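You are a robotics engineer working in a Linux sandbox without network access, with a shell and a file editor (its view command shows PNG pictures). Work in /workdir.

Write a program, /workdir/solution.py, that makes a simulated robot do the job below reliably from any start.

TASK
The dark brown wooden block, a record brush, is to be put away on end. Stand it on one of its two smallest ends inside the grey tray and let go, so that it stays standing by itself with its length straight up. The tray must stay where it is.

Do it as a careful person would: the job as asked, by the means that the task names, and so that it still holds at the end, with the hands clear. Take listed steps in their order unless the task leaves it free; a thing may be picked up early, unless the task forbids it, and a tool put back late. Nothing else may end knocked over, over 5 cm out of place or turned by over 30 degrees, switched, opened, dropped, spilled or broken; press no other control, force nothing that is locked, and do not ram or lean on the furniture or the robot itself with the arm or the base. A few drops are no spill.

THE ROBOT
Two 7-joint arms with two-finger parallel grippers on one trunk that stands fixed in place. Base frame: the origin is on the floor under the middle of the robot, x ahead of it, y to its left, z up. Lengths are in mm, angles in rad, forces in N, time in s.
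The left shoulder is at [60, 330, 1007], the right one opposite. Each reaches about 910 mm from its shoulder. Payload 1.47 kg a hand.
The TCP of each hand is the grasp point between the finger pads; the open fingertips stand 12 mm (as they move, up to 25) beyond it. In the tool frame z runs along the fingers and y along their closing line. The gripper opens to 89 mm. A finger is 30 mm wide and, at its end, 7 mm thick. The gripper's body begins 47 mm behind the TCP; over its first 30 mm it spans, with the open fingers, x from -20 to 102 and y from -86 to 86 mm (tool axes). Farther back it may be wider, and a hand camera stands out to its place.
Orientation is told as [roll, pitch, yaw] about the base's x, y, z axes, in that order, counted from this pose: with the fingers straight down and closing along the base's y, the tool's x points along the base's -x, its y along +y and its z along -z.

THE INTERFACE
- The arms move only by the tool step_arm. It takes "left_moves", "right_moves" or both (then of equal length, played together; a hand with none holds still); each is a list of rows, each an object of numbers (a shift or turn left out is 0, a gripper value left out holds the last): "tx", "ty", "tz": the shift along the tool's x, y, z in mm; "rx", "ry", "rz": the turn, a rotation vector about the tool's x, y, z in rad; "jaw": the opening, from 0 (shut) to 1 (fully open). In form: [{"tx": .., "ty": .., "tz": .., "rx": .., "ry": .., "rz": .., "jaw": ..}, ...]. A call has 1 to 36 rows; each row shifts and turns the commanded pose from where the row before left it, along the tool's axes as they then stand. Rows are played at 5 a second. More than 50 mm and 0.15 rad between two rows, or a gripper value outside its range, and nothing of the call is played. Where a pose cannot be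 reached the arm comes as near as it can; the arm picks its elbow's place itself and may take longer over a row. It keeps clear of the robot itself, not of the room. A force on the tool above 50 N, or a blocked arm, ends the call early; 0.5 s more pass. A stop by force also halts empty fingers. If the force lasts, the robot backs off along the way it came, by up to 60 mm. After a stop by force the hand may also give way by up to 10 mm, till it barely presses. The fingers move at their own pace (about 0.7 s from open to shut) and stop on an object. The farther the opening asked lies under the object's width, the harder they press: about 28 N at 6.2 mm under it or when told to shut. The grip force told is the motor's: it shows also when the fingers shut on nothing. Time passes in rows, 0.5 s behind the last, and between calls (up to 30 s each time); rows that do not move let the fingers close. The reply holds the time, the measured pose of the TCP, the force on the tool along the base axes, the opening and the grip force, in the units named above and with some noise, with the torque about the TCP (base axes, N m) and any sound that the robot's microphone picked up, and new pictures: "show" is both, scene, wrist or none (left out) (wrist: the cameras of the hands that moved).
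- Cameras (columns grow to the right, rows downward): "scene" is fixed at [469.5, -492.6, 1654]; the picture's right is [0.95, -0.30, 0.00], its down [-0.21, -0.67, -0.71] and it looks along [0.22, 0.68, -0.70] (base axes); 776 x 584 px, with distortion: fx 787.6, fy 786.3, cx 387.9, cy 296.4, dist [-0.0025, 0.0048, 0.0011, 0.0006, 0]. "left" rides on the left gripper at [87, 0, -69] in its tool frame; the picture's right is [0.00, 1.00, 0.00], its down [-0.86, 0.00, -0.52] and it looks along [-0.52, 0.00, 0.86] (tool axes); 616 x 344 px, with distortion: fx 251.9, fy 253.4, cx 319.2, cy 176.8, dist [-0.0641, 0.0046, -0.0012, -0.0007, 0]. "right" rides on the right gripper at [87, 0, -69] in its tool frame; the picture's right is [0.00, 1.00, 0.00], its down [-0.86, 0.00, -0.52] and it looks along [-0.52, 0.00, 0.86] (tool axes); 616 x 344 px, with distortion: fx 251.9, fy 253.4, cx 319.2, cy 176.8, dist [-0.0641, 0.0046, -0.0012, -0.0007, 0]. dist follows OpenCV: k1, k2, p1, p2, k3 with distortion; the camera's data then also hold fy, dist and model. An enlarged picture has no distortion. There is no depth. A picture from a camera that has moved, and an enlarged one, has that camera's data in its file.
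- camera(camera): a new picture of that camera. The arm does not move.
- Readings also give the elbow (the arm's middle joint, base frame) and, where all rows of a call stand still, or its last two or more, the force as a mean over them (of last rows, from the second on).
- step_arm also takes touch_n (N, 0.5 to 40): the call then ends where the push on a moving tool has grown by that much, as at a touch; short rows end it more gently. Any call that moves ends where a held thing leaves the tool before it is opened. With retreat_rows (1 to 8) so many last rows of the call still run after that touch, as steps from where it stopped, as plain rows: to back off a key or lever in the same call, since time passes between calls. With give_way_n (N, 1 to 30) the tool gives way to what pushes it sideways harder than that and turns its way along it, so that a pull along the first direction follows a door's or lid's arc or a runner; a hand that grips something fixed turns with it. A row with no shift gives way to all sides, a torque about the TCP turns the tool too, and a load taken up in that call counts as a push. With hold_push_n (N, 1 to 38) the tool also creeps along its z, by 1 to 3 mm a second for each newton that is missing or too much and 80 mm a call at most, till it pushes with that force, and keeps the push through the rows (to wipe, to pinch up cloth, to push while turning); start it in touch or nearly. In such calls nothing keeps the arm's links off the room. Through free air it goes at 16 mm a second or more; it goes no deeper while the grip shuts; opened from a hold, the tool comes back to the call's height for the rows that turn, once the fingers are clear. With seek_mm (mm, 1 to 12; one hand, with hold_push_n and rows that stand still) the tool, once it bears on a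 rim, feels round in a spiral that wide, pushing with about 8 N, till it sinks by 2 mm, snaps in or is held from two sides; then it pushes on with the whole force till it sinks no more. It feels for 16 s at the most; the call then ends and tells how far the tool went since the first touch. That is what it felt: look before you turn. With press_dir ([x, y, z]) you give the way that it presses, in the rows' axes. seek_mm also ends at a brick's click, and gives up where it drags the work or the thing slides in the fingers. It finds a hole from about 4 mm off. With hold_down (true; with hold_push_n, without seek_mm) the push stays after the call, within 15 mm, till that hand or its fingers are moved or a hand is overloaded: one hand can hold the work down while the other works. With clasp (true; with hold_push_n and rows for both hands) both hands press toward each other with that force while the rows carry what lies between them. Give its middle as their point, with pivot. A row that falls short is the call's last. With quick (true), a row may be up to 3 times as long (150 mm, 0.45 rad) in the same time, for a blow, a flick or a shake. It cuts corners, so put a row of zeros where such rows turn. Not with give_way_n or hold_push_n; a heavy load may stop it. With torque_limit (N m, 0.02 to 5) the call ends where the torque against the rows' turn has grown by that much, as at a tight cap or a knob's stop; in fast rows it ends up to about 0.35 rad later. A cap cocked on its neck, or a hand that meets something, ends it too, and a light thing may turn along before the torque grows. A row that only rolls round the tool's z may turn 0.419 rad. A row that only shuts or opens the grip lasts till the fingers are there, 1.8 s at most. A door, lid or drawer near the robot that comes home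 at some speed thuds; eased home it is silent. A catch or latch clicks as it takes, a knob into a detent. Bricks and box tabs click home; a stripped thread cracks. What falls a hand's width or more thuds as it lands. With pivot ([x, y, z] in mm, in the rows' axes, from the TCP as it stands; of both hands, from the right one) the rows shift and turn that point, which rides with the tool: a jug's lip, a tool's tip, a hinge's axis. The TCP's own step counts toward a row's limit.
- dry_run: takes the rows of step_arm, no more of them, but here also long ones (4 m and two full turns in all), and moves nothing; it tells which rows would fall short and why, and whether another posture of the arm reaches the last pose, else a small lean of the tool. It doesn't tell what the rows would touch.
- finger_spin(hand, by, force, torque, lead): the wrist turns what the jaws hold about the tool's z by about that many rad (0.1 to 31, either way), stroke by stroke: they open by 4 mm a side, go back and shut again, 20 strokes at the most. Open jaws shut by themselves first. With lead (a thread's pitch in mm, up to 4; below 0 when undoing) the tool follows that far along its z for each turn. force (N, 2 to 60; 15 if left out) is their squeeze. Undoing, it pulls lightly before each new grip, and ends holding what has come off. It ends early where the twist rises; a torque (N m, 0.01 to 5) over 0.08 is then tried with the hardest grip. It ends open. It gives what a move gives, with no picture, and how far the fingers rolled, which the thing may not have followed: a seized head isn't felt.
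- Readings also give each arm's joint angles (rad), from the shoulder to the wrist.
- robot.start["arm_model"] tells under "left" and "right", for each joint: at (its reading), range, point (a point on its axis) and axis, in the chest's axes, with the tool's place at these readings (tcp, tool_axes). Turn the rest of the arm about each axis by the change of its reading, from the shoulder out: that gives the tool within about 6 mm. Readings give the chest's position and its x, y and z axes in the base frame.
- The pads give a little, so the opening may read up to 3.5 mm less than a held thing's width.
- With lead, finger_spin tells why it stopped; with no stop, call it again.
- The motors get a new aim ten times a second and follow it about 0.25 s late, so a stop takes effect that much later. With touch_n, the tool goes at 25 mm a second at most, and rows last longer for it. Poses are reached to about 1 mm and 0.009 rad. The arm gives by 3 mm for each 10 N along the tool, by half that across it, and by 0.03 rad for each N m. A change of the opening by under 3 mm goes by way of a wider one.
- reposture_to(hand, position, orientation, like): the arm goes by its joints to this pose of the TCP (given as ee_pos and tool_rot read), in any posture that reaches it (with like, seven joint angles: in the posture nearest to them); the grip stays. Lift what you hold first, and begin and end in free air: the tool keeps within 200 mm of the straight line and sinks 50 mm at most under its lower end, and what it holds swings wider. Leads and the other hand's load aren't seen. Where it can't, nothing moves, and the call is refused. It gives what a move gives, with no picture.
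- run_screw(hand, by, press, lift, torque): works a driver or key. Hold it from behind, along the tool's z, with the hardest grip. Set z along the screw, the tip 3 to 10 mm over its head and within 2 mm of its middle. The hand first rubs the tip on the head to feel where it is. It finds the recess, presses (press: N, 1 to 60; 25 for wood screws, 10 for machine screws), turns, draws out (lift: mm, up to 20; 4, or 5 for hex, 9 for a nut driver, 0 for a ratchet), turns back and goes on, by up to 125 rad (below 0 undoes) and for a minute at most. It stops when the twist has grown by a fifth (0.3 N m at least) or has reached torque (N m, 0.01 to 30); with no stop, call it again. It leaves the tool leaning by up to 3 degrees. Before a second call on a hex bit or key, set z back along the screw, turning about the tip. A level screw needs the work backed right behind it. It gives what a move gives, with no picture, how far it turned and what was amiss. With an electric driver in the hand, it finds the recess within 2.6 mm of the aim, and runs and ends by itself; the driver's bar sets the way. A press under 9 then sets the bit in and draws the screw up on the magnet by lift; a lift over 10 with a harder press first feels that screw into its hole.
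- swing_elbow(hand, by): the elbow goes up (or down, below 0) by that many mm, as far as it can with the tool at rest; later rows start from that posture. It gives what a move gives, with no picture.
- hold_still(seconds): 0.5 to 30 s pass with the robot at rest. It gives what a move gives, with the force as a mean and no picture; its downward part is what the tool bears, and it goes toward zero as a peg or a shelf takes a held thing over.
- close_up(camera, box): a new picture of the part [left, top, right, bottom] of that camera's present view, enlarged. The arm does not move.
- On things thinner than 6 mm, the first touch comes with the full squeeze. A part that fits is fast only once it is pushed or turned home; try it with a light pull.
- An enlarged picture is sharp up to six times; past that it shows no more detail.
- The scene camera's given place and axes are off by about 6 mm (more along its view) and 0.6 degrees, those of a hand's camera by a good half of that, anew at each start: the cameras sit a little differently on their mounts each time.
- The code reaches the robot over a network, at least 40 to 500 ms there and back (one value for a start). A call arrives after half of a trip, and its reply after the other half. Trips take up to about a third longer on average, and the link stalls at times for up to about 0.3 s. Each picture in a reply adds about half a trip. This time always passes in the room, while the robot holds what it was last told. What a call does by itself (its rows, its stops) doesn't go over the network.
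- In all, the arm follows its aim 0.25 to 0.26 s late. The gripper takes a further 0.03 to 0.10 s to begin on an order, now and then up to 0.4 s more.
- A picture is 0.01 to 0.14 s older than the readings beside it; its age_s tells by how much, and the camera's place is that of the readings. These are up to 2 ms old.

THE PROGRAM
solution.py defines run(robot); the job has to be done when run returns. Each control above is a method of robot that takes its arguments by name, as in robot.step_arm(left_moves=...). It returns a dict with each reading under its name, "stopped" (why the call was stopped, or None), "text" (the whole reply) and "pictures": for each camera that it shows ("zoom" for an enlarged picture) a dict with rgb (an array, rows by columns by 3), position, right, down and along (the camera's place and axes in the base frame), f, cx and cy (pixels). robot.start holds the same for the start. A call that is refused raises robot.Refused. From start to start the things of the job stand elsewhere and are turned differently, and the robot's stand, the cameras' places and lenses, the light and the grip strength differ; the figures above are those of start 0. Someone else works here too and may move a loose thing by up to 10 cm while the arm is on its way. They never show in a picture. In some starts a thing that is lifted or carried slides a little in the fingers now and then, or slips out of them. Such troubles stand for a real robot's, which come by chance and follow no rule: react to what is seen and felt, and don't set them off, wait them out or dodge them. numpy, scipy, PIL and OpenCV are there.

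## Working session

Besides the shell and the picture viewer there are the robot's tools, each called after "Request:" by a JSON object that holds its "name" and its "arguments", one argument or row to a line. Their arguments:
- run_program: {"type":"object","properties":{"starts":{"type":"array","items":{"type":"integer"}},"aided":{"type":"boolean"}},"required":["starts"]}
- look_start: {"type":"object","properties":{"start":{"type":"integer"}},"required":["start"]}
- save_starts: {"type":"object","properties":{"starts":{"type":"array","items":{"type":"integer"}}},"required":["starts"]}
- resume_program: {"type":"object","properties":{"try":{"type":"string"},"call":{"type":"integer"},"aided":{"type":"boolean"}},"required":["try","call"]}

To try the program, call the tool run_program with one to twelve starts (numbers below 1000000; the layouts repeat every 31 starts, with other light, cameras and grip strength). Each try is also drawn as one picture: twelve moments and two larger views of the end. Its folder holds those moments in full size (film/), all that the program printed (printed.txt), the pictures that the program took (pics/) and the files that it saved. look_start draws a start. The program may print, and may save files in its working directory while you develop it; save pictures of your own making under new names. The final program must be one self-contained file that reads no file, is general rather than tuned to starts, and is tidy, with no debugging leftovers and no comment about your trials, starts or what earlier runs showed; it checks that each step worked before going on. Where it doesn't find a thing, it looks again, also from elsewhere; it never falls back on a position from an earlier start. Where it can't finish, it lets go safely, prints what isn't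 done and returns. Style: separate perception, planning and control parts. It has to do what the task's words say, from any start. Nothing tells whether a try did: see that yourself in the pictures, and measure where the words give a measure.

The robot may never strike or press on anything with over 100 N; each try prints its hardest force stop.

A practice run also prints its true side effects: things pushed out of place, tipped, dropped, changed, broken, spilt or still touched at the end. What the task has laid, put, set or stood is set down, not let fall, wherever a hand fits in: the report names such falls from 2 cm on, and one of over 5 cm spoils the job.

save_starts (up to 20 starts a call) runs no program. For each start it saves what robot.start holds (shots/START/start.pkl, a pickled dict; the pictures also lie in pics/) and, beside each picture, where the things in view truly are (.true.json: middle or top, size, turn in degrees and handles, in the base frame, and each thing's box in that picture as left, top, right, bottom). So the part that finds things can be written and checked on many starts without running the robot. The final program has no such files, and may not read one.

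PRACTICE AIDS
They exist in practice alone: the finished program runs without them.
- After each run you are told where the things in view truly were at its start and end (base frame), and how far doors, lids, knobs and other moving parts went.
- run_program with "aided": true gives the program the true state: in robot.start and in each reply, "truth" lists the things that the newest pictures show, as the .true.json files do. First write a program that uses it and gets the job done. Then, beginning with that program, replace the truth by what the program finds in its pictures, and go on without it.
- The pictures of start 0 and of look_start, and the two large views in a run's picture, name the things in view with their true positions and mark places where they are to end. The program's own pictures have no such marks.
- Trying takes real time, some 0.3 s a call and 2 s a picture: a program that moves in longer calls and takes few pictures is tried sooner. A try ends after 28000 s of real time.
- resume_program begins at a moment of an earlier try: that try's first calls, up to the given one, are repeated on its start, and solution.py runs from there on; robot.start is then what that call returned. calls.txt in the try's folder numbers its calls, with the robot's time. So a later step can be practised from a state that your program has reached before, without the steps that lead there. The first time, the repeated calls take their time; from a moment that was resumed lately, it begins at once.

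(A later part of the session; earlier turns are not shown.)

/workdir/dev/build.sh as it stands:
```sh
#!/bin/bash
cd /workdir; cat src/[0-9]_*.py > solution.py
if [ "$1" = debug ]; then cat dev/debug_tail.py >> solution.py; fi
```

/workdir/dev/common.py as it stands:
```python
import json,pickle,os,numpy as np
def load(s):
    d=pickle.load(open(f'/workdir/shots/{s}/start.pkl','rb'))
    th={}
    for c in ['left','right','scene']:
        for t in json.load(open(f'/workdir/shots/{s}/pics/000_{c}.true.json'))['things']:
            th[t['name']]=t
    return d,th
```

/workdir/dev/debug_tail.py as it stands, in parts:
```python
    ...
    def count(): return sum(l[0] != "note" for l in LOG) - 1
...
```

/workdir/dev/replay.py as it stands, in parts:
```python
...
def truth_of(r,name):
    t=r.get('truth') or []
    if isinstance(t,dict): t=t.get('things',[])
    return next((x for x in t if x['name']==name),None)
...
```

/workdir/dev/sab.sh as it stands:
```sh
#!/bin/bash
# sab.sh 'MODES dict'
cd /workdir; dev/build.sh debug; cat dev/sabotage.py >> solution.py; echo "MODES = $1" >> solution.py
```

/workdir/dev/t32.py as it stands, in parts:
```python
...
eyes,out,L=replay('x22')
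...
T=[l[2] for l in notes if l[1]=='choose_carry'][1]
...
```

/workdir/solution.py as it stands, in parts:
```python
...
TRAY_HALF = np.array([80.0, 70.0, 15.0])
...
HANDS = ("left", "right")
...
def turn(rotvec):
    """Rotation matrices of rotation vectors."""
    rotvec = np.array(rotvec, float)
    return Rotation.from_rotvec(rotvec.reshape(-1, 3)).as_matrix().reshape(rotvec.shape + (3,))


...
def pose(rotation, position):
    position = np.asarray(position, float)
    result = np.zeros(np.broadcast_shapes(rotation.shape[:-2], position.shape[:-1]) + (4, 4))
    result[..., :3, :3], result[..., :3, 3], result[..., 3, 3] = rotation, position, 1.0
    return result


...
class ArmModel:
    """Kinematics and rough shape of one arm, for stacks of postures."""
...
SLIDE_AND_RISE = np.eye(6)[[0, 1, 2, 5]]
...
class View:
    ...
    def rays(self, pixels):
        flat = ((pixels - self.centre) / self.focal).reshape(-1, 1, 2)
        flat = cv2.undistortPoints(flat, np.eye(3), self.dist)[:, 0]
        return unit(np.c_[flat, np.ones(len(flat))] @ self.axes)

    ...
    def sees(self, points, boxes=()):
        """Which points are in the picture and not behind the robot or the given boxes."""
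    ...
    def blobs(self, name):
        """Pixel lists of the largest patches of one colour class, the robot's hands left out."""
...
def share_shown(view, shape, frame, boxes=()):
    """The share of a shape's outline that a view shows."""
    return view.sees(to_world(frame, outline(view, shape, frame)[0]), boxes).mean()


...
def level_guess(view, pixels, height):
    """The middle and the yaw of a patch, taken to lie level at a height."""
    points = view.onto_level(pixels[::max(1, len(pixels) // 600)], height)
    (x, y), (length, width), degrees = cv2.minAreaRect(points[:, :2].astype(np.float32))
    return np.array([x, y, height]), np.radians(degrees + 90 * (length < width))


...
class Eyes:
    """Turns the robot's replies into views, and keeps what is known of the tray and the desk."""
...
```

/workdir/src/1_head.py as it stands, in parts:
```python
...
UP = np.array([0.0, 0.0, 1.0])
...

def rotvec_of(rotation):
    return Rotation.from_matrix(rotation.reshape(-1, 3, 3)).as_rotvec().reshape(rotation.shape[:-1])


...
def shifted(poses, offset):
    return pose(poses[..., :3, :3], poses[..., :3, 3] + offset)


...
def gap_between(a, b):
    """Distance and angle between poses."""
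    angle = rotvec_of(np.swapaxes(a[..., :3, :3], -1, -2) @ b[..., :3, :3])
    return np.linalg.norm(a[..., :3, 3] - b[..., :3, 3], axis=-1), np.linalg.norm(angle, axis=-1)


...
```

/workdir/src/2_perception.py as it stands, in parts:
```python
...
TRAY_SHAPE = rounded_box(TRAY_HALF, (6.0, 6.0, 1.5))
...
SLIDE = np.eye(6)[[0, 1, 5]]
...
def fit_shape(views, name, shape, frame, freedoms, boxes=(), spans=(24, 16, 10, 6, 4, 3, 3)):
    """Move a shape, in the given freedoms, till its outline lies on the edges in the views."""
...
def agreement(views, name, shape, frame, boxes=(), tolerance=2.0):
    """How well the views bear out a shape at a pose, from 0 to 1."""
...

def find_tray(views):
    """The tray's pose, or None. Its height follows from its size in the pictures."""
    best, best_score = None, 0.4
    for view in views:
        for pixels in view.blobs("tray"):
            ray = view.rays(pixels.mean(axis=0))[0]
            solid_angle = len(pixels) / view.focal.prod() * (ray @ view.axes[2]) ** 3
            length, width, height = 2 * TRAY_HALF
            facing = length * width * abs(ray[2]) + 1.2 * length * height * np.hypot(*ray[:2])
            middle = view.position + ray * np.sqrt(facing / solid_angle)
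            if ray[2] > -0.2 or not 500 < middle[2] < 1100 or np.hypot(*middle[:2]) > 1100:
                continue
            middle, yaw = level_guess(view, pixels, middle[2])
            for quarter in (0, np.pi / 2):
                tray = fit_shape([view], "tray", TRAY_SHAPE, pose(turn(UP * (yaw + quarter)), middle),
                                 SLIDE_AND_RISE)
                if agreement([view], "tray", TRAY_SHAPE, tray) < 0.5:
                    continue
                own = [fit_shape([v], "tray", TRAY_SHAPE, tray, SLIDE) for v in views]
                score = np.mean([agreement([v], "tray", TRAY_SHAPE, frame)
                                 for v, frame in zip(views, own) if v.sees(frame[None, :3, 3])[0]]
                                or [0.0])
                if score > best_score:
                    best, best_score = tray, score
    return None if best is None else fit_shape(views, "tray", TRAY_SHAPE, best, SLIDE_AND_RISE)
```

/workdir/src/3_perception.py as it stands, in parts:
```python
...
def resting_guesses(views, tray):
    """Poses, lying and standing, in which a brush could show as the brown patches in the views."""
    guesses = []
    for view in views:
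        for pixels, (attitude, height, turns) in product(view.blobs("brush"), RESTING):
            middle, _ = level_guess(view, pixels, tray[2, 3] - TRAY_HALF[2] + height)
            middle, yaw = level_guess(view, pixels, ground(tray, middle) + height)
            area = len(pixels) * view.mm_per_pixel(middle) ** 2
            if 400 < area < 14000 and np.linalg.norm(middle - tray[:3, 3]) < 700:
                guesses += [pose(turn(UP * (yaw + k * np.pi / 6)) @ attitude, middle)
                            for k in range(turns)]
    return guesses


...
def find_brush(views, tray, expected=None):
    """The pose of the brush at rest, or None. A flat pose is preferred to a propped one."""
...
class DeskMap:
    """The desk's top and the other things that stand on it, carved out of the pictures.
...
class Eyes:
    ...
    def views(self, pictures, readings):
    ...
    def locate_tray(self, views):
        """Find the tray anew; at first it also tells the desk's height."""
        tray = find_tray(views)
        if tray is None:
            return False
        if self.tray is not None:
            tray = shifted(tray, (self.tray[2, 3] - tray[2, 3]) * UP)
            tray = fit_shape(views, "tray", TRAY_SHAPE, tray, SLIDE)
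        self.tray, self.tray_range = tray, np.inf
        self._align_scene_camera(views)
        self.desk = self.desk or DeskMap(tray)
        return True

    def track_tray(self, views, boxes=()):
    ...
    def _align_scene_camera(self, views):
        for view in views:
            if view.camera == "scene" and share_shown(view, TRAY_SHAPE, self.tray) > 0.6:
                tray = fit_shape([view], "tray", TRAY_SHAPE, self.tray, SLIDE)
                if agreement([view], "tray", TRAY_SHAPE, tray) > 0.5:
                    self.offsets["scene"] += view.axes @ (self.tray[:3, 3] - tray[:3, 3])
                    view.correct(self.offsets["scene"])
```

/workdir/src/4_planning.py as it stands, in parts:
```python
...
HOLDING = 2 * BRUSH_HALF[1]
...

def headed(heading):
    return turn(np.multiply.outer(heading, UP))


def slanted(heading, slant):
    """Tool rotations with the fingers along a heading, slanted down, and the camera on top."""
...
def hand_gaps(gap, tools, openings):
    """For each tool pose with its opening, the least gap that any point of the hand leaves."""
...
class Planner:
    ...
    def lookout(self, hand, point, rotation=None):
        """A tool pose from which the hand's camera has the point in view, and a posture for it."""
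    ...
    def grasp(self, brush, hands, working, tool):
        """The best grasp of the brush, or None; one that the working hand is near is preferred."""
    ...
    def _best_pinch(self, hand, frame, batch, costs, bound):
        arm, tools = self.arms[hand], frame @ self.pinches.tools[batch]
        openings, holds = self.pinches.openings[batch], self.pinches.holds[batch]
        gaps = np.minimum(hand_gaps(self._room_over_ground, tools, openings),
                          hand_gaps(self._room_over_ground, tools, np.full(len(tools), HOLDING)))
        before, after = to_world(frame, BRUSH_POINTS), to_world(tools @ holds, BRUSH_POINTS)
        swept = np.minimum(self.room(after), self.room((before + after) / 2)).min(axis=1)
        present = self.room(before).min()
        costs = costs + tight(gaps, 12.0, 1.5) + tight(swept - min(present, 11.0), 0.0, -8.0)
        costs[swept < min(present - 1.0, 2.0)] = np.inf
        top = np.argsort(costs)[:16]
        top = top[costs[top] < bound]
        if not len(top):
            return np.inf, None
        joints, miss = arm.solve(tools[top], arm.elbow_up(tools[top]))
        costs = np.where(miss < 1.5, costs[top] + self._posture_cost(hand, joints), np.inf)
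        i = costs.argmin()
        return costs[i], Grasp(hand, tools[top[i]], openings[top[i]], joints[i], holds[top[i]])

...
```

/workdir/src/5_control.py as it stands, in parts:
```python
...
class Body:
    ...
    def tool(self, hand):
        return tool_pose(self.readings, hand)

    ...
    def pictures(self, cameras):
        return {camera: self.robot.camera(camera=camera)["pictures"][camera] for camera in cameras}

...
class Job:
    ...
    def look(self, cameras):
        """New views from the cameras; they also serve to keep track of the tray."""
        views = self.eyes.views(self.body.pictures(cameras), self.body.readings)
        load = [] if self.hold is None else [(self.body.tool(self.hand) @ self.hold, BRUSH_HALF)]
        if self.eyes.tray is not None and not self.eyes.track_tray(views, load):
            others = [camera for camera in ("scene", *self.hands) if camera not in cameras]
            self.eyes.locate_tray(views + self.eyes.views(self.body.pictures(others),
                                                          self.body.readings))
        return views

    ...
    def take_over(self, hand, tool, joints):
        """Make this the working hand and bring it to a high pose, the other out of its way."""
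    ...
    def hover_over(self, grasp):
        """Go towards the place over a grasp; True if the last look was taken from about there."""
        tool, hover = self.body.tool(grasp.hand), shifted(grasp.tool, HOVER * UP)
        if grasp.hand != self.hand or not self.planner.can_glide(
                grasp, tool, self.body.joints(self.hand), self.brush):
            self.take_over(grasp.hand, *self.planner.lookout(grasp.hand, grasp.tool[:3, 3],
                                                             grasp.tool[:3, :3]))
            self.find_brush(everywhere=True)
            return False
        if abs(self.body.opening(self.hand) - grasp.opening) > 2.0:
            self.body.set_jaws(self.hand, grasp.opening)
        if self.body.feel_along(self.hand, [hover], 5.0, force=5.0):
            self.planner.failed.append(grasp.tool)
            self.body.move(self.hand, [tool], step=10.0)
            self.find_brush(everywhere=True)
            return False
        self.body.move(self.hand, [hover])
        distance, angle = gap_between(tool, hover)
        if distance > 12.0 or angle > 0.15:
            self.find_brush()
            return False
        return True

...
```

View /workdir/dev/m5.png

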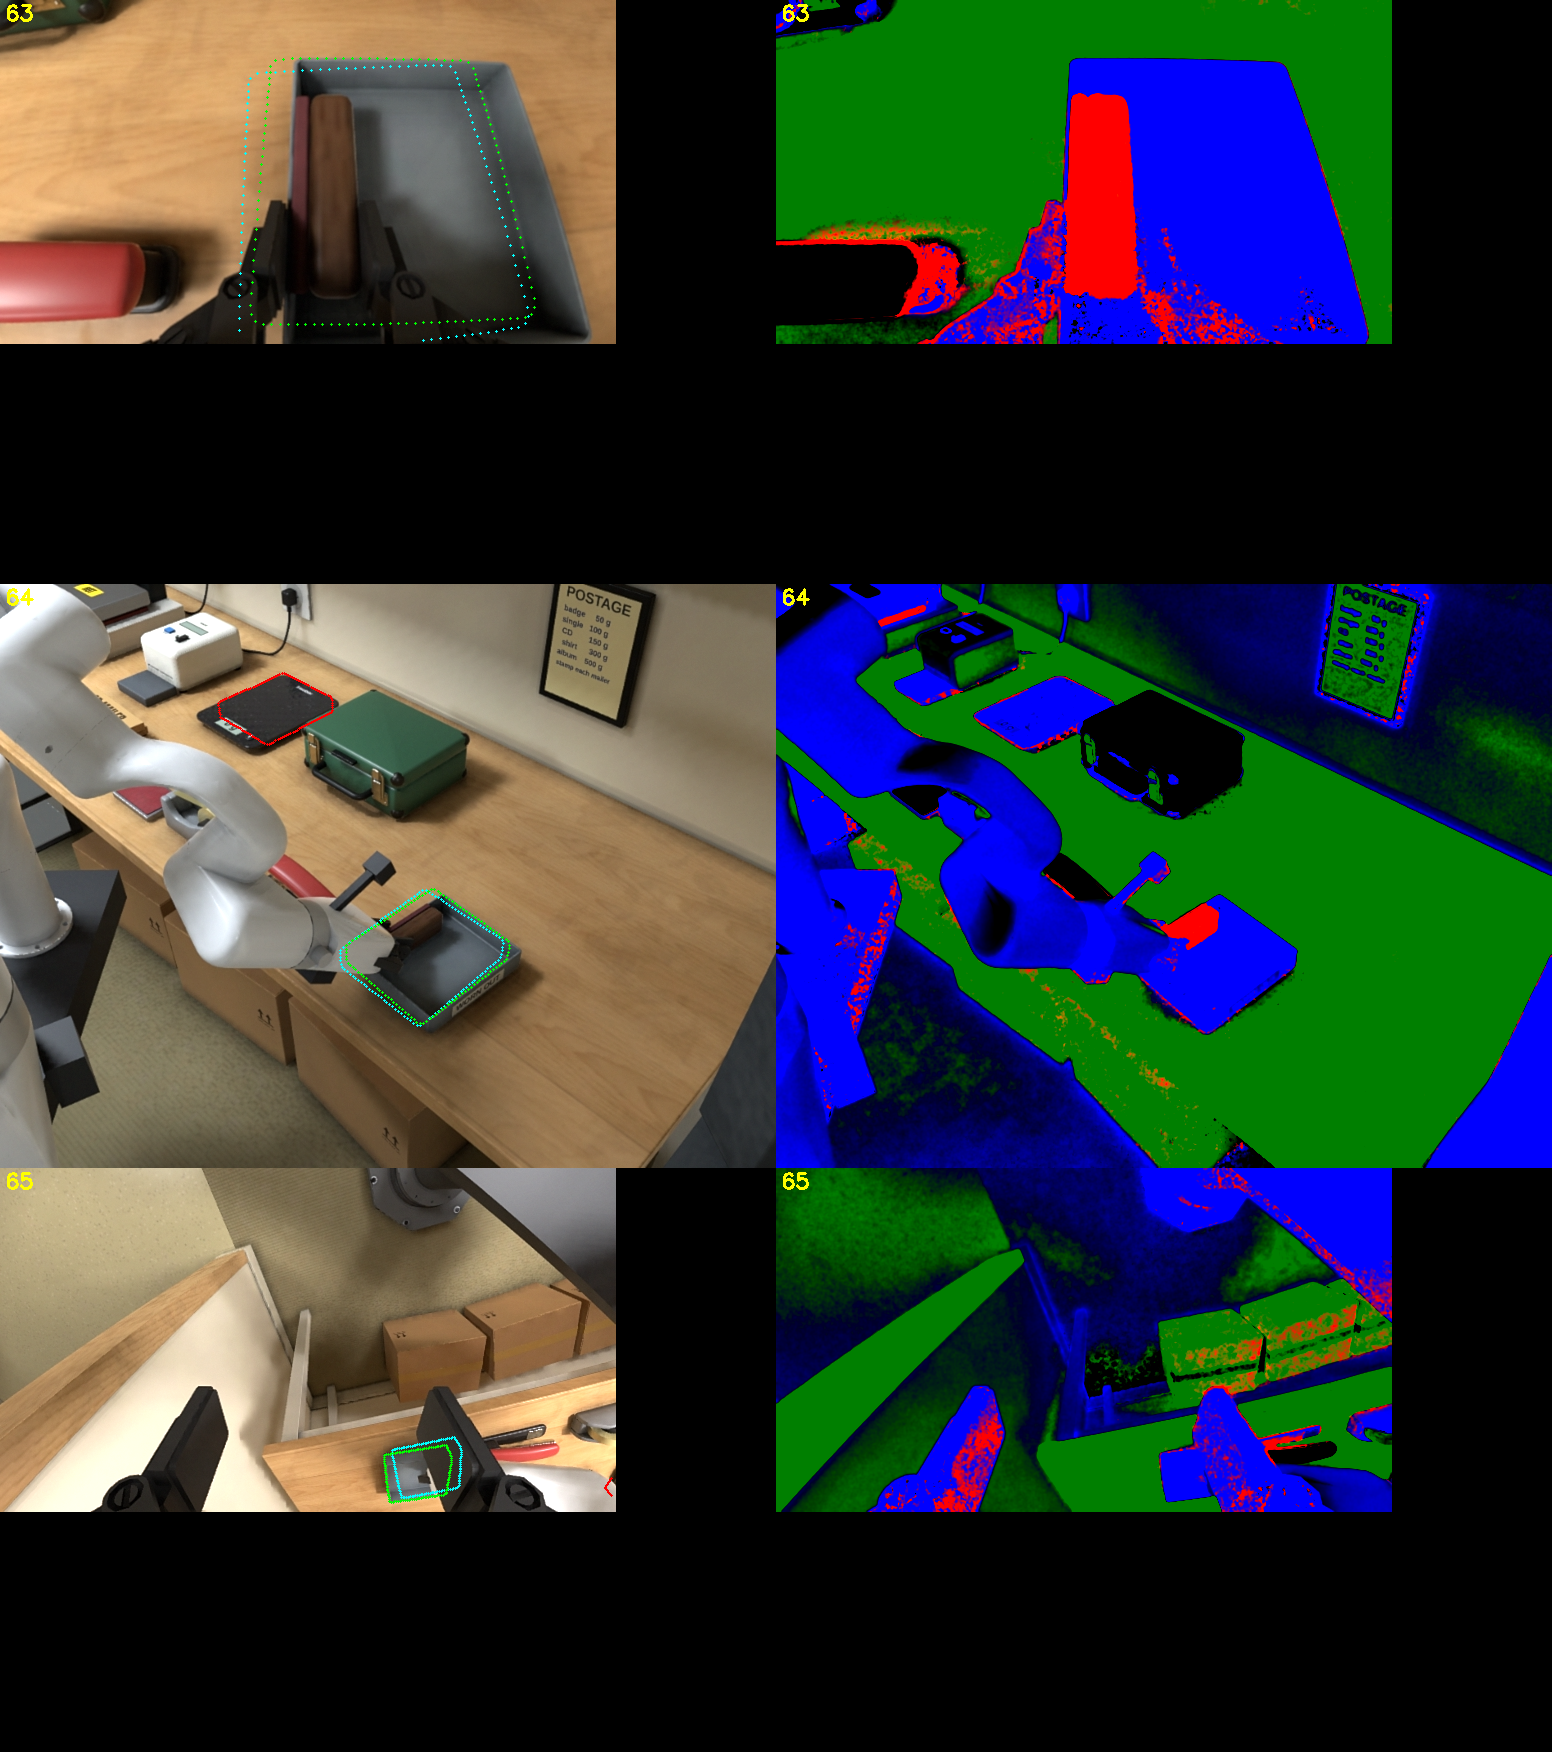

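```bash
cd /workdir; python3 - <<'E'
def sub(path, old, new):
    s=open(path).read(); assert s.count(old)==1,(path,old,s.count(old))
    open(path,'w').write(s.replace(old,new))
P2,P3,P4,P5='src/2_perception.py','src/3_perception.py','src/4_planning.py','src/5_control.py'
# A: the closing sweep
sub(P4,'''        gaps = np.minimum(hand_gaps(self._room_over_ground, tools, openings),
                          hand_gaps(self._room_over_ground, tools, np.full(len(tools), HOLDING)))
''','''        gaps = np.min([hand_gaps(self._room_over_ground, tools, closing)
                       for closing in np.linspace(openings, HOLDING, 4)], axis=0)
''')
# B: the tray is looked for again near its place
s=open(P2).read().rstrip('\n')+'''


def find_shifted_tray(views, tray, boxes):
    """The tray's pose after it has been pushed some way from the given one, or None."""
    fits = [fit_shape(views, "tray", TRAY_SHAPE, shifted(tray, [x, y, 0.0]), SLIDE, boxes)
            for x, y in product(np.linspace(-80, 80, 5), repeat=2)]
    scores = [agreement(views, "tray", TRAY_SHAPE, fit, boxes, tolerance=3.0) for fit in fits]
    return fits[np.argmax(scores)] if max(scores) > 0.45 else None


'''
open(P2,'w').write(s)
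sub(P3,'''        """Find the tray anew; at first it also tells the desk's height."""
        tray = find_tray(views)
        if tray is None:
            return False
        if self.tray is not None:
            tray = shifted(tray, (self.tray[2, 3] - tray[2, 3]) * UP)
            tray = fit_shape(views, "tray", TRAY_SHAPE, tray, SLIDE)
        self.tray, self.tray_range = tray, np.inf
        self._align_scene_camera(views)
        self.desk = self.desk or DeskMap(tray)
        return True
''','''        """Find the tray, which also tells the desk's height; False if it does not show."""
        self.tray = find_tray(views)
        if self.tray is None:
            return False
        self._align_scene_camera(views)
        self.desk = DeskMap(self.tray)
        return True

    def relocate_tray(self, views, boxes):
        """Find the tray again near the place that it seems to have left."""
        tray = find_shifted_tray(views, self.tray, boxes)
        if tray is not None and np.any(np.greater(gap_between(tray, self.tray), (6.0, 0.07))):
            self.tray, self.tray_range = tray, np.inf
''')
sub(P5,'''            self.eyes.locate_tray(views + self.eyes.views(self.body.pictures(others),
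                                                          self.body.readings))
''','''            more = self.eyes.views(self.body.pictures(others), self.body.readings)
            self.eyes.relocate_tray(views + more, load)
''')
# C: no second look from the same lookout
sub(P5,'''            self.take_over(grasp.hand, *self.planner.lookout(grasp.hand, grasp.tool[:3, 3],
                                                             grasp.tool[:3, :3]))
            self.find_brush(everywhere=True)
            return False
''','''            lookout, joints = self.planner.lookout(grasp.hand, grasp.tool[:3, 3], grasp.tool[:3, :3])
            if np.all(np.less(gap_between(tool, lookout), (15.0, 0.05))):
                self.planner.failed.append(grasp.tool)
            self.take_over(grasp.hand, lookout, joints)
            self.find_brush(everywhere=True)
            return False
''')
E
dev/build.sh; cat dev/t3.py | head -30; cat >> dev/t32.py <<'E'
import time
V=[o[1] for o in out if 63<=o[0]<=65];t0=time.time()
f=find_shifted_tray(V,T['tray'],load);print(f[:3,3],time.time()-t0,agreement(V,'tray',TRAY_SHAPE,f,load,3.0),truth_of([o[4] for o in out if o[0]==64][0],'recycling tray'))
for dx,dy in ((70,0),(0,-70),(-60,60),(50,50)):
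    g=find_shifted_tray(V,shifted(f,[dx,dy,0]),load);print(dx,dy,None if g is None else gap_between(f,g))
E
python3 dev/t32.py | tail -5
```

```text
import sys,time;sys.path.insert(0,'/workdir')
from solution import *
from common import load
from mont import mont
np.set_printoptions(precision=1,suppress=True,linewidth=200)
def yawerr(T,y): return round(float((np.degrees(np.arctan2(T[1,0],T[0,0]))-y+90)%180-90),1)
def start(s):
    d,th=load(s);eyes=Eyes({h:ArmModel(d,h) for h in HANDS});V=eyes.views(d['pictures'],d)
    if not eyes.locate_tray(V): return d,th,eyes,V,None
    B=find_brush(V,eyes.tray);eyes.desk.add(V,eyes.tray,B)
    return d,th,eyes,V,B
def deskpic(eyes):
    m=eyes.desk;h=(m.room<0).sum(2);im=np.zeros((150,150,3),'u1');im[m.inland>0]=(0,60,0);im[(m.inland>0)&m.empty[:,:,0]]=(0,110,0);im[h>0]=cv2.applyColorMap((h*19).astype('u1'),cv2.COLORMAP_JET)[h>0]
    for T,hf in((eyes.tray,TRAY_HALF),):
        i=m._index(to_world(T,box_points(hf,4))).round().astype(int);im[i[0],i[1]]=255
    return im[::-1,::-1].copy()
if __name__=='__main__':
  ims=[];ET=[];EB=[]
  R=range(int(sys.argv[1]),int(sys.argv[2]))
  for s in R:
    t0=time.time();d,th,eyes,V,B=start(s);t=th['recycling tray'];b=th['record brush']
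    if eyes.tray is None: print(s,'NO TRAY');continue
    T=eyes.tray;ET.append(np.r_[T[:3,3]-t['centre'],yawerr(T,t['yaw'])]);ims.append(deskpic(eyes))
    if B is None: print(s,'NO BRUSH');continue
    EB.append(np.r_[B[:3,3]-b['centre'],yawerr(B,b['yaw'])]);sc=agreement(V,'brush',BRUSH_SHAPE,B,tray_walls(T))
    if np.abs(ET[-1]).max()>7 or np.abs(EB[-1]).max()>8 or sc<.55: print(s,ET[-1],EB[-1],round(sc,2),round(B[2,0],2),round(time.time()-t0,1))
  print(np.mean(ET,0),np.std(ET,0),np.mean(EB,0),np.std(EB,0),time.time()-t0)
  mont(ims[:32],'m4.png',8,1.5,list(R))
[675.4 145.8 862.5] 1.9766275882720947 0.661013114466288 {'name': 'recycling tray', 'centre': [668.0, 138.0, 872.0], 'size': [160.0, 140.0, 30.0], 'yaw': 41.0, 'tilt': 0, 'foot_top_z': [856.0, 888.0]}
70 0 (np.float64(0.027987201457974405), np.float64(0.0010745092934289955))
0 -70 (np.float64(0.04979507704674223), np.float64(0.00035443446828255703))
-60 60 (np.float64(7.476173181324743), np.float64(0.09910289912144846))
50 50 (np.float64(4.453019791043275), np.float64(0.05451246762951144))
```

```bash
cd /workdir; cat > dev/t33.py <<'E'
import sys;sys.path.insert(0,'/workdir');sys.path.insert(0,'/workdir/dev')
from solution import *
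from common import load
res=[]
for s in range(int(sys.argv[1]),int(sys.argv[2])):
    d,th=load(s);eyes=Eyes({h:ArmModel(d,h) for h in HANDS});views=eyes.views(d['pictures'],d);c=np.array(th['recycling tray']['centre'])
    good=[0];bad=[0]
    for view in views:
        for pixels in view.blobs("tray"):
            ray = view.rays(pixels.mean(axis=0))[0]
            solid_angle = len(pixels) / view.focal.prod() * (ray @ view.axes[2]) ** 3
            length, width, height = 2 * TRAY_HALF
            facing = length * width * abs(ray[2]) + 1.2 * length * height * np.hypot(*ray[:2])
            middle = view.position + ray * np.sqrt(facing / solid_angle)
            if ray[2] > -0.2 or not 500 < middle[2] < 1100 or np.hypot(*middle[:2]) > 1100: continue
            middle, yaw = level_guess(view, pixels, middle[2])
            for quarter in (0, np.pi / 2):
                tray = fit_shape([view], "tray", TRAY_SHAPE, pose(turn(UP * (yaw + quarter)), middle), SLIDE_AND_RISE)
                a=agreement([view], "tray", TRAY_SHAPE, tray)
                if a<.5: continue
                own = [fit_shape([v], "tray", TRAY_SHAPE, tray, SLIDE) for v in views]
                score = np.mean([agreement([v], "tray", TRAY_SHAPE, frame) for v, frame in zip(views, own) if v.sees(frame[None, :3, 3])[0]] or [0.0])
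                (good if np.linalg.norm(tray[:3,3]-c)<100 else bad).append(score)
    print(s,'%.2f/%.2f'%(max(good),max(bad)),end=' | ',flush=True)
E
(python3 dev/t33.py 0 20 > /tmp/a.txt &  python3 dev/t33.py 20 40 > /tmp/b.txt; wait); cat /tmp/a.txt /tmp/b.txt
```

```text
0 0.90/0.00 | 1 0.87/0.25 | 2 0.90/0.00 | 3 0.85/0.00 | 4 0.88/0.00 | 5 0.87/0.00 | 6 0.89/0.00 | 7 0.88/0.00 | 8 0.89/0.00 | 9 0.88/0.00 | 10 0.88/0.00 | 11 0.87/0.34 | 12 0.89/0.57 | 13 0.58/0.00 | 14 0.89/0.30 | 15 0.89/0.00 | 16 0.88/0.00 | 17 0.89/0.00 | 18 0.89/0.62 | 19 0.87/0.33 | 20 0.90/0.00 | 21 0.89/0.00 | 22 0.88/0.64 | 23 0.88/0.00 | 24 0.89/0.00 | 25 0.90/0.19 | 26 0.85/0.00 | 27 0.89/0.00 | 28 0.84/0.00 | 29 0.87/0.45 | 30 0.83/0.00 | 31 0.87/0.25 | 32 0.88/0.00 | 33 0.90/0.00 | 34 0.85/0.00 | 35 0.90/0.26 | 36 0.89/0.55 | 37 0.90/0.00 | 38 0.88/0.74 | 39 0.89/0.00 | 
```

```bash
cd /workdir; cat > dev/t34.py <<'E'
import sys;sys.path.insert(0,'/workdir');sys.path.insert(0,'/workdir/dev')
from solution import *
from common import load
np.set_printoptions(precision=2,suppress=True,linewidth=200)
for s in map(int,sys.argv[1:]):
    d,th=load(s);eyes=Eyes({h:ArmModel(d,h) for h in HANDS});views=eyes.views(d['pictures'],d);c=np.array(th['recycling tray']['centre'])
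    for view in views:
        for pixels in view.blobs("tray"):
            ray = view.rays(pixels.mean(axis=0))[0]
            solid_angle = len(pixels) / view.focal.prod() * (ray @ view.axes[2]) ** 3
            length, width, height = 2 * TRAY_HALF
            facing = length * width * abs(ray[2]) + 1.2 * length * height * np.hypot(*ray[:2])
            middle = view.position + ray * np.sqrt(facing / solid_angle)
            if ray[2] > -0.2 or not 500 < middle[2] < 1100 or np.hypot(*middle[:2]) > 1100: continue
            middle, yaw = level_guess(view, pixels, middle[2])
            for quarter in (0, np.pi / 2):
                tray = fit_shape([view], "tray", TRAY_SHAPE, pose(turn(UP * (yaw + quarter)), middle), SLIDE_AND_RISE)
                a=agreement([view], "tray", TRAY_SHAPE, tray)
                if a<.5: continue
                own = [fit_shape([v], "tray", TRAY_SHAPE, tray, SLIDE) for v in views]
                sc={v.camera:(round(agreement([v], "tray", TRAY_SHAPE, frame),2),round(share_shown(v,TRAY_SHAPE,frame),2),int(gap_between(frame,tray)[0])) for v, frame in zip(views, own) if v.sees(frame[None, :3, 3])[0]}
                p=pixels.astype(int);L=np.log(view.rgb[p[:,1],p[:,0]]+4).mean(1)-eyes.wood[view.camera][2]
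                print(s,view.camera,'GOOD' if np.linalg.norm(tray[:3,3]-c)<100 else 'bad ',(tray[:3,3]-c).round(),'light',np.percentile(L,[20,50,80]),str(sc).replace('np.float64',''))
E
python3 dev/t34.py 13 38 22 18 12 36 29 30
```

```text
13 scene GOOD [-11. -11. -18.] light [-0.41 -0.22 -0.09] {'scene': ((0.9), (1.0), 0), 'right': ((0.0), (0.71), 0), 'left': ((0.57), (1.0), 18)}
13 left GOOD [ 1. -3. -4.] light [-0.56 -0.4  -0.25] {'scene': ((0.85), (1.0), 13), 'right': ((0.0), (0.67), 0), 'left': ((0.89), (1.0), 0)}
13 left GOOD [ 16. -17. -54.] light [-0.56 -0.4  -0.25] {'scene': ((0.45), (1.0), 27), 'right': ((0.0), (0.96), 0), 'left': ((0.65), (1.0), 0)}
38 scene GOOD [ 1. -7.  1.] light [-0.87 -0.63 -0.49] {'scene': ((0.9), (1.0), 0), 'left': ((0.86), (0.94), 8)}
38 left bad  [-285.  543.   56.] light [-1.01 -0.95 -0.88] {'left': ((0.74), (0.72), 0)}
38 left bad  [-283.  571.   24.] light [-1.01 -0.95 -0.88] {'left': ((0.49), (0.74), 0)}
38 left GOOD [-2.  2.  2.] light [-0.87 -0.67 -0.55] {'scene': ((0.9), (1.0), 8), 'left': ((0.86), (0.94), 0)}
22 scene GOOD [-7. -4. -5.] light [-0.88 -0.67 -0.56] {'scene': ((0.9), (1.0), 0), 'left': ((0.85), (0.73), 10)}
22 scene bad  [-257.  628.  -12.] light [-0.82 -0.76 -0.71] {'scene': ((0.64), (0.84), 0)}
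22 left GOOD [-1.  1. -2.] light [-0.85 -0.73 -0.65] {'scene': ((0.9), (1.0), 10), 'left': ((0.86), (0.73), 0)}
22 left GOOD [ 54.   2. -36.] light [-0.85 -0.73 -0.65] {'scene': ((0.15), (1.0), 31), 'left': ((0.7), (0.82), 0)}
18 scene GOOD [-3. 10. -2.] light [-0.9  -0.62 -0.44] {'scene': ((0.89), (1.0), 0), 'left': ((0.89), (1.0), 10)}
18 scene bad  [-255.  555.   37.] light [-0.8  -0.74 -0.68] {'scene': ((0.54), (1.0), 0), 'left': ((0.7), (0.59), 21)}
18 left GOOD [-3. -1. -4.] light [-0.86 -0.63 -0.5 ] {'scene': ((0.89), (1.0), 11), 'left': ((0.89), (1.0), 0)}
12 scene GOOD [ 4. -7. -6.] light [-0.73 -0.41 -0.27] {'scene': ((0.9), (1.0), 0), 'left': ((0.88), (1.0), 4)}
12 scene bad  [-256.  671.  -36.] light [-0.67 -0.61 -0.52] {'scene': ((0.57), (1.0), 1)}
12 left GOOD [-0. -1. -0.] light [-0.74 -0.53 -0.41] {'scene': ((0.89), (1.0), 12), 'left': ((0.89), (1.0), 0)}
36 scene GOOD [-3. -5. -5.] light [-0.91 -0.57 -0.4 ] {'scene': ((0.9), (1.0), 0), 'left': ((0.87), (1.0), 7)}
36 scene bad  [-305.  732. -119.] light [-0.96 -0.91 -0.86] {'scene': ((0.55), (0.68), 0)}
36 left GOOD [-1. -0. -1.] light [-0.82 -0.61 -0.46] {'scene': ((0.9), (1.0), 8), 'left': ((0.87), (1.0), 0)}
29 scene GOOD [-12.   6. -14.] light [-0.96 -0.55 -0.38] {'scene': ((0.89), (1.0), 0), 'left': ((0.66), (0.87), 31)}
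29 right bad  [ 227.   36. -217.] light [-0.71 -0.56 -0.4 ] {'right': ((0.51), (0.74), 0), 'left': ((0.38), (1.0), 59)}
29 right bad  [ 217.   37. -220.] light [-0.71 -0.56 -0.4 ] {'scene': ((0.0), (0.52), 0), 'right': ((0.53), (0.72), 0), 'left': ((0.12), (1.0), 40)}
29 left GOOD [-1. -1.  1.] light [-0.85 -0.65 -0.51] {'scene': ((0.88), (1.0), 9), 'left': ((0.85), (0.86), 0)}
29 left GOOD [ 66.  -0. -42.] light [-0.85 -0.65 -0.51] {'scene': ((0.0), (1.0), 0), 'left': ((0.64), (0.96), 0)}
30 scene GOOD [  3. -10. -18.] light [-1.   -0.61 -0.4 ] {'scene': ((0.87), (1.0), 0), 'left': ((0.45), (1.0), 13)}
30 left GOOD [-2. -3.  2.] light [-0.81 -0.58 -0.43] {'scene': ((0.76), (1.0), 12), 'left': ((0.89), (1.0), 0)}
```

```bash
cd /workdir; python3 - <<'E'
P2='src/2_perception.py'
s=open(P2).read()
a=s.index('def find_tray(views):'); b=s.index('def find_shifted_tray')
s=s[:a]+'''def tray_guesses(view):
    """Poses in which a tray would show as the grey patches in a view, judged by their size."""
    length, width, height = 2 * TRAY_HALF
    for pixels in view.blobs("tray"):
        ray = view.rays(pixels.mean(axis=0))[0]
        solid_angle = len(pixels) / view.focal.prod() * (ray @ view.axes[2]) ** 3
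        facing = length * width * abs(ray[2]) + 1.2 * length * height * np.hypot(*ray[:2])
        middle = view.position + ray * np.sqrt(facing / solid_angle)
        if ray[2] < -0.2 and 500 < middle[2] < 1100 and np.hypot(*middle[:2]) < 1100:
            middle, yaw = level_guess(view, pixels, middle[2])
            yield from pose(headed(yaw + np.array([0, np.pi / 2])), middle)


def find_tray(views):
    """The tray's pose that the views bear out best, or None."""

    def support(view, tray):
        tray = fit_shape([view], "tray", TRAY_SHAPE, tray, SLIDE)
        return max(0.0, agreement([view], "tray", TRAY_SHAPE, tray) - 0.5)

    best, best_score = None, 0.3
    for view in views:
        for guess in tray_guesses(view):
            tray = fit_shape([view], "tray", TRAY_SHAPE, guess, SLIDE_AND_RISE)
            score = sum(support(other, tray) for other in views) if support(view, tray) else 0.0
            if score > best_score:
                best, best_score = tray, score
    return None if best is None else fit_shape(views, "tray", TRAY_SHAPE, best, SLIDE_AND_RISE)


'''+s[b:]
open(P2,'w').write(s)
P4='src/4_planning.py'; s=open(P4).read()
h='''def headed(heading):
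    return turn(np.multiply.outer(heading, UP))


'''
assert h in s; open(P4,'w').write(s.replace(h,''))
P1='src/1_head.py'; s=open(P1).read()
s=s.replace('def rotvec_of(rotation):',h.replace('):\n','):\n    """Rotation matrices of turns about the vertical."""\n',1)+'def rotvec_of(rotation):')
open(P1,'w').write(s)
P3='src/3_perception.py'; s=open(P3).read()
s=s.replace('pose(turn(UP * (yaw + k * np.pi / 6)) @ attitude, middle)','pose(headed(yaw + k * np.pi / 6) @ attitude, middle)')
open(P3,'w').write(s)
E
dev/build.sh; cd dev; (python3 t3.py 0 20 > /tmp/a.txt &  python3 t3.py 20 40 > /tmp/b.txt; wait); cat /tmp/a.txt /tmp/b.txt; python3 t6.py 1 22 2>&1 | tail -8
```

```text
0 [-1.  -1.3 -8.7 -0.8] [-4.1 -1.8 -8.7  1. ] 0.65 0.0 6.6
5 [-6.7  1.5  5.1  0.6] [-11.4  -1.5   5.1  -7.7] 0.57 0.0 5.3
19 [-8.9  2.4  7.3 -0.9] [-10.7   1.9   7.3   0.2] 0.79 0.0 7.3
[-0.5 -0.6 -1.2 -0.2] [3.3 1.5 3.7 0.4] [-1.2 -1.  -1.2 -0.4] [4.2 1.5 3.7 1.8] 7.30796480178833
39 [-1.5 -1.5  3.8 -0.4] [-2.  -1.   3.8  0. ] 0.54 0.0 5.3
[-1.6 -1.3  0.1 -0.2] [1.7 1.7 2.6 0.3] [-2.1 -1.1  0.1  0.1] [3.  1.4 2.6 0.6] 5.330620050430298
548
pinches 5663 0.6369450092315674
1 right depth 6 h 38 slant 45 area 422 skew 0 open 46 slack 45 gap 5.5 post 0.0 True | 6 aside -20 off 0 j7 -2.21 slack 49 post 0.0 lift 85 top 81 | lay 6 t 3.6 0.9 0.3
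22 left depth 22 h 31 slant 38 area 723 skew 0 open 89 slack 68 gap 22.9 post 0.0 True | 6 aside 41 off 0 j7 -1.68 slack 204 post 0.0 lift 35 top 81 | lay 6 t 0.2 0.3 0.2
```

```bash
cd /workdir; dev/sab.sh '{22:("lean",25),29:("lean",25),30:("lean",-40),2:("lean",30),10:("drop",18),4:("drop",17)}'; python3 -c "import solution"
```

```text
(no output)
```

Request:
{"name": "run_program", "arguments": {
  "starts": [22,29,30,2,10,4],
  "aided": true
}}

```text
start 22: the program ran to its end; ended at 189 s after 87 calls; force stops 0; side effects: none; picture: runs/018_start22/film.png
truly, at the start (base frame, mm): record brush middle [861.0, 44.0, 866.0], turned 155.0 degrees; recycling tray middle [651.0, 155.0, 865.0], turned 45.0 degrees; stapler arm middle [489.0, 261.0, 891.0], turned to -0.0 degrees (shut 0.0, open 9.0); stapler middle [488.0, 262.0, 866.0], turned -45.0 degrees; tape dispenser middle [339.0, 410.0, 886.0], turned -45.0 degrees; cash box right latch middle [595.0, 464.0, 907.0], turned to 0.2 degrees (shut 0.0, open 100.0); cash box left latch middle [493.0, 567.0, 907.0], turned to 0.2 degrees (shut 0.0, open 100.0); ink pad middle [226.0, 509.0, 856.0], turned -45.0 degrees; cash box lid middle [607.0, 579.0, 928.0], turned to -0.2 degrees (shut 0.0, open 100.0); rubber stamp middle [152.0, 569.0, 882.0], turned -45.0 degrees; cash box middle [595.0, 566.0, 879.0], turned -45.0 degrees
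truly, at the end (base frame, mm): record brush middle [648.0, 158.0, 906.0], turned -133.0 degrees; recycling tray middle [650.0, 155.0, 865.0], turned 45.0 degrees; stapler arm middle [489.0, 261.0, 891.0], turned to -0.0 degrees (shut 0.0, open 9.0); stapler middle [488.0, 262.0, 866.0], turned -45.0 degrees; cash box right latch middle [595.0, 464.0, 907.0], turned to 0.2 degrees (shut 0.0, open 100.0); tape dispenser middle [339.0, 410.0, 886.0], turned -45.0 degrees; cash box lid middle [607.0, 579.0, 928.0], turned to -0.2 degrees (shut 0.0, open 100.0); cash box left latch middle [493.0, 567.0, 907.0], turned to 0.2 degrees (shut 0.0, open 100.0); cash box middle [595.0, 566.0, 879.0], turned -45.0 degrees
truly, parts that move: stapler arm turns from 0 (shut) to 9 (open) degrees: -0 at the start, -0 to -0 on the way, -0 at the end; cash box right latch turns from 0 (shut) to 100 (open) degrees: 0.2 at the start, 0.2 to 0.2 on the way, 0.2 at the end; cash box left latch turns from 0 (shut) to 100 (open) degrees: 0.2 at the start, 0.2 to 0.2 on the way, 0.2 at the end; cash box lid turns from 0 (shut) to 100 (open) degrees: -0.2 at the start, -0.2 to -0.2 on the way, -0.2 at the end
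Done: the brush stands on end in the tray.

start 29: the program ran to its end; ended at 346 s after 178 calls; force stops 0; side effects: none; picture: runs/018_start29/film.png
truly, at the start (base frame, mm): record brush middle [885.0, 186.0, 866.0], turned -16.0 degrees; recycling tray middle [686.0, 120.0, 865.0], turned 45.0 degrees; tape dispenser middle [375.0, 375.0, 886.0], turned -45.0 degrees; stapler arm middle [524.0, 225.0, 891.0], turned to -0.0 degrees (shut 0.0, open 9.0); stapler middle [523.0, 226.0, 866.0], turned -45.0 degrees; ink pad middle [262.0, 474.0, 856.0], turned -45.0 degrees; rubber stamp middle [187.0, 534.0, 882.0], turned -45.0 degrees; cash box left latch middle [528.0, 531.0, 907.0], turned to 0.2 degrees (shut 0.0, open 100.0)
truly, at the end (base frame, mm): record brush middle [686.0, 119.0, 906.0], turned 12.0 degrees; recycling tray middle [685.0, 121.0, 865.0], turned 45.0 degrees; stapler arm middle [524.0, 225.0, 891.0], turned to -0.0 degrees (shut 0.0, open 9.0); stapler middle [523.0, 226.0, 866.0], turned -45.0 degrees; cash box right latch middle [631.0, 429.0, 907.0], turned to 0.2 degrees (shut 0.0, open 100.0); tape dispenser middle [375.0, 375.0, 886.0], turned -45.0 degrees
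truly, parts that move: stapler arm turns from 0 (shut) to 9 (open) degrees: -0 at the start, -0 to -0 on the way, -0 at the end; cash box left latch turns from 0 (shut) to 100 (open) degrees: 0.2 at the start, 0.2 to 0.2 on the way, 0.2 at the end; cash box right latch turns from 0 (shut) to 100 (open) degrees: 0.2 at the start, 0.2 to 0.2 on the way, 0.2 at the end; cash box lid turns from 0 (shut) to 100 (open) degrees: -0.2 at the start, -0.2 to -0.2 on the way, -0.2 at the end
Trying again: a move was stopped in row 7 (left hand): the held thing left the tool; the commanded pose is now the measured one
Trying again: a move was stopped in row 4 (left hand): the held thing left the tool; the commanded pose is now the measured one
Done: the brush stands on end in the tray.

start 30: the program ran to its end; ended at 179 s after 80 calls; force stops 0; side effects: none; picture: runs/018_start30/film.png
truly, at the start (base frame, mm): record brush middle [884.0, 63.0, 866.0], turned -107.0 degrees; recycling tray middle [721.0, 85.0, 865.0], turned 45.0 degrees; stapler arm middle [560.0, 190.0, 891.0], turned to -0.0 degrees (shut 0.0, open 9.0); tape dispenser middle [410.0, 339.0, 886.0], turned -45.0 degrees; stapler middle [559.0, 191.0, 866.0], turned -45.0 degrees; ink pad middle [297.0, 438.0, 856.0], turned -45.0 degrees
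truly, at the end (base frame, mm): record brush middle [722.0, 90.0, 906.0], turned 13.0 degrees; recycling tray middle [721.0, 85.0, 865.0], turned 45.0 degrees; stapler arm middle [560.0, 190.0, 891.0], turned to -0.0 degrees (shut 0.0, open 9.0); stapler middle [559.0, 191.0, 866.0], turned -45.0 degrees; tape dispenser middle [410.0, 339.0, 886.0], turned -45.0 degrees; ink pad middle [297.0, 438.0, 856.0], turned -45.0 degrees; cash box right latch middle [666.0, 393.0, 907.0], turned to 0.2 degrees (shut 0.0, open 100.0); cash box left latch middle [563.0, 496.0, 907.0], turned to 0.2 degrees (shut 0.0, open 100.0); rubber stamp middle [223.0, 498.0, 882.0], turned -45.0 degrees; postal scale tare button middle [445.0, 593.0, 869.0], slid to -0.0 (shut 0.0, open 2.0); cash box lid middle [678.0, 508.0, 928.0], turned to -0.2 degrees (shut 0.0, open 100.0)
truly, parts that move: stapler arm turns from 0 (shut) to 9 (open) degrees: -0 at the start, -0 to -0 on the way, -0 at the end; cash box left latch turns from 0 (shut) to 100 (open) degrees: 0.2 at the start, 0.2 to 0.2 on the way, 0.2 at the end; cash box right latch turns from 0 (shut) to 100 (open) degrees: 0.2 at the start, 0.2 to 0.2 on the way, 0.2 at the end; postal scale tare button slides from 0 (shut) to 2 (open) mm: -0 at the start, -0 to -0 on the way, -0 at the end; cash box lid turns from 0 (shut) to 100 (open) degrees: -0.2 at the start, -0.2 to -0.2 on the way, -0.2 at the end
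Trying again: the arm fell short of a pose
Done: the brush stands on end in the tray.

start 2: the program ran to its end; ended at 101 s after 58 calls; force stops 0; side effects: none; picture: runs/018_start2/film.png
truly, at the start (base frame, mm): record brush middle [805.0, -131.0, 866.0], turned -154.0 degrees; recycling tray middle [721.0, 85.0, 865.0], turned 45.0 degrees; stapler arm middle [560.0, 190.0, 891.0], turned to -0.0 degrees (shut 0.0, open 9.0); stapler middle [559.0, 191.0, 866.0], turned -45.0 degrees; tape dispenser middle [410.0, 339.0, 886.0], turned -45.0 degrees; ink pad middle [297.0, 438.0, 856.0], turned -45.0 degrees
truly, at the end (base frame, mm): record brush middle [721.0, 84.0, 906.0], turned 52.0 degrees; recycling tray middle [721.0, 85.0, 865.0], turned 45.0 degrees; stapler arm middle [560.0, 190.0, 891.0], turned to -0.0 degrees (shut 0.0, open 9.0); stapler middle [559.0, 191.0, 866.0], turned -45.0 degrees; tape dispenser middle [410.0, 339.0, 886.0], turned -45.0 degrees; ink pad middle [297.0, 438.0, 856.0], turned -45.0 degrees; cash box left latch middle [563.0, 496.0, 907.0], turned to 0.2 degrees (shut 0.0, open 100.0); cash box right latch middle [666.0, 393.0, 907.0], turned to 0.2 degrees (shut 0.0, open 100.0); postal scale tare button middle [445.0, 593.0, 869.0], slid to -0.0 (shut 0.0, open 2.0); cash box lid middle [678.0, 508.0, 928.0], turned to -0.2 degrees (shut 0.0, open 100.0)
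truly, parts that move: stapler arm turns from 0 (shut) to 9 (open) degrees: -0 at the start, -0 to -0 on the way, -0 at the end; cash box left latch turns from 0 (shut) to 100 (open) degrees: 0.2 at the start, 0.2 to 0.2 on the way, 0.2 at the end; cash box right latch turns from 0 (shut) to 100 (open) degrees: 0.2 at the start, 0.2 to 0.2 on the way, 0.2 at the end; postal scale tare button slides from 0 (shut) to 2 (open) mm: -0 at the start, -0 to -0 on the way, -0 at the end; cash box lid turns from 0 (shut) to 100 (open) degrees: -0.2 at the start, -0.2 to -0.2 on the way, -0.2 at the end
Done: the brush stands on end in the tray.

start 10: the program ran to its end; ended at 299 s after 144 calls; force stops 0; side effects: none; picture: runs/018_start10/film.png
truly, at the start (base frame, mm): record brush middle [870.0, 27.0, 866.0], turned 81.0 degrees; recycling tray middle [721.0, 155.0, 865.0], turned 45.0 degrees; stapler arm middle [560.0, 261.0, 891.0], turned to -0.0 degrees (shut 0.0, open 9.0); tape dispenser middle [410.0, 410.0, 886.0], turned -45.0 degrees; stapler middle [559.0, 262.0, 866.0], turned -45.0 degrees; ink pad middle [297.0, 509.0, 856.0], turned -45.0 degrees; cash box right latch middle [666.0, 464.0, 907.0], turned to 0.2 degrees (shut 0.0, open 100.0); cash box left latch middle [563.0, 567.0, 907.0], turned to 0.2 degrees (shut 0.0, open 100.0); rubber stamp middle [223.0, 569.0, 882.0], turned -45.0 degrees
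truly, at the end (base frame, mm): record brush middle [719.0, 151.0, 906.0], turned 127.0 degrees; recycling tray middle [721.0, 155.0, 865.0], turned 45.0 degrees; stapler arm middle [560.0, 261.0, 891.0], turned to -0.0 degrees (shut 0.0, open 9.0); stapler middle [559.0, 262.0, 866.0], turned -45.0 degrees; cash box right latch middle [666.0, 464.0, 907.0], turned to 0.2 degrees (shut 0.0, open 100.0); tape dispenser middle [410.0, 410.0, 886.0], turned -45.0 degrees
truly, parts that move: stapler arm turns from 0 (shut) to 9 (open) degrees: -0 at the start, -0 to -0 on the way, -0 at the end; cash box right latch turns from 0 (shut) to 100 (open) degrees: 0.2 at the start, 0.2 to 0.2 on the way, 0.2 at the end; cash box left latch turns from 0 (shut) to 100 (open) degrees: 0.2 at the start, 0.2 to 0.2 on the way, 0.2 at the end; cash box lid turns from 0 (shut) to 100 (open) degrees: -0.2 at the start, -0.2 to -0.2 on the way, -0.2 at the end
Trying again: a move was stopped in row 17 (right hand): the held thing left the tool; the commanded pose is now the measured one
Trying again: sabotage
Done: the brush stands on end in the tray.

start 4: the program ran to its end; ended at 142 s after 61 calls; force stops 0; side effects: none; picture: runs/018_start4/film.png
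truly, at the start (base frame, mm): record brush middle [870.0, 18.0, 866.0], turned -126.0 degrees; recycling tray middle [651.0, 155.0, 865.0], turned 45.0 degrees; stapler arm middle [489.0, 261.0, 891.0], turned to -0.0 degrees (shut 0.0, open 9.0); stapler middle [488.0, 262.0, 866.0], turned -45.0 degrees; tape dispenser middle [339.0, 410.0, 886.0], turned -45.0 degrees; ink pad middle [226.0, 509.0, 856.0], turned -45.0 degrees; cash box right latch middle [595.0, 464.0, 907.0], turned to 0.2 degrees (shut 0.0, open 100.0); cash box left latch middle [493.0, 567.0, 907.0], turned to 0.2 degrees (shut 0.0, open 100.0)
truly, at the end (base frame, mm): record brush middle [649.0, 153.0, 906.0], turned -72.0 degrees; recycling tray middle [651.0, 155.0, 865.0], turned 45.0 degrees; stapler arm middle [489.0, 261.0, 891.0], turned to -0.0 degrees (shut 0.0, open 9.0); stapler middle [488.0, 262.0, 866.0], turned -45.0 degrees; cash box right latch middle [595.0, 464.0, 907.0], turned to 0.2 degrees (shut 0.0, open 100.0); tape dispenser middle [339.0, 410.0, 886.0], turned -45.0 degrees
truly, parts that move: stapler arm turns from 0 (shut) to 9 (open) degrees: -0 at the start, -0 to -0 on the way, -0 at the end; cash box right latch turns from 0 (shut) to 100 (open) degrees: 0.2 at the start, 0.2 to 0.2 on the way, 0.2 at the end; cash box left latch turns from 0 (shut) to 100 (open) degrees: 0.2 at the start, 0.2 to 0.2 on the way, 0.2 at the end; cash box lid turns from 0 (shut) to 100 (open) degrees: -0.2 at the start, -0.2 to -0.2 on the way, -0.2 at the end
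Trying again: sabotage
Done: the brush stands on end in the tray.
```

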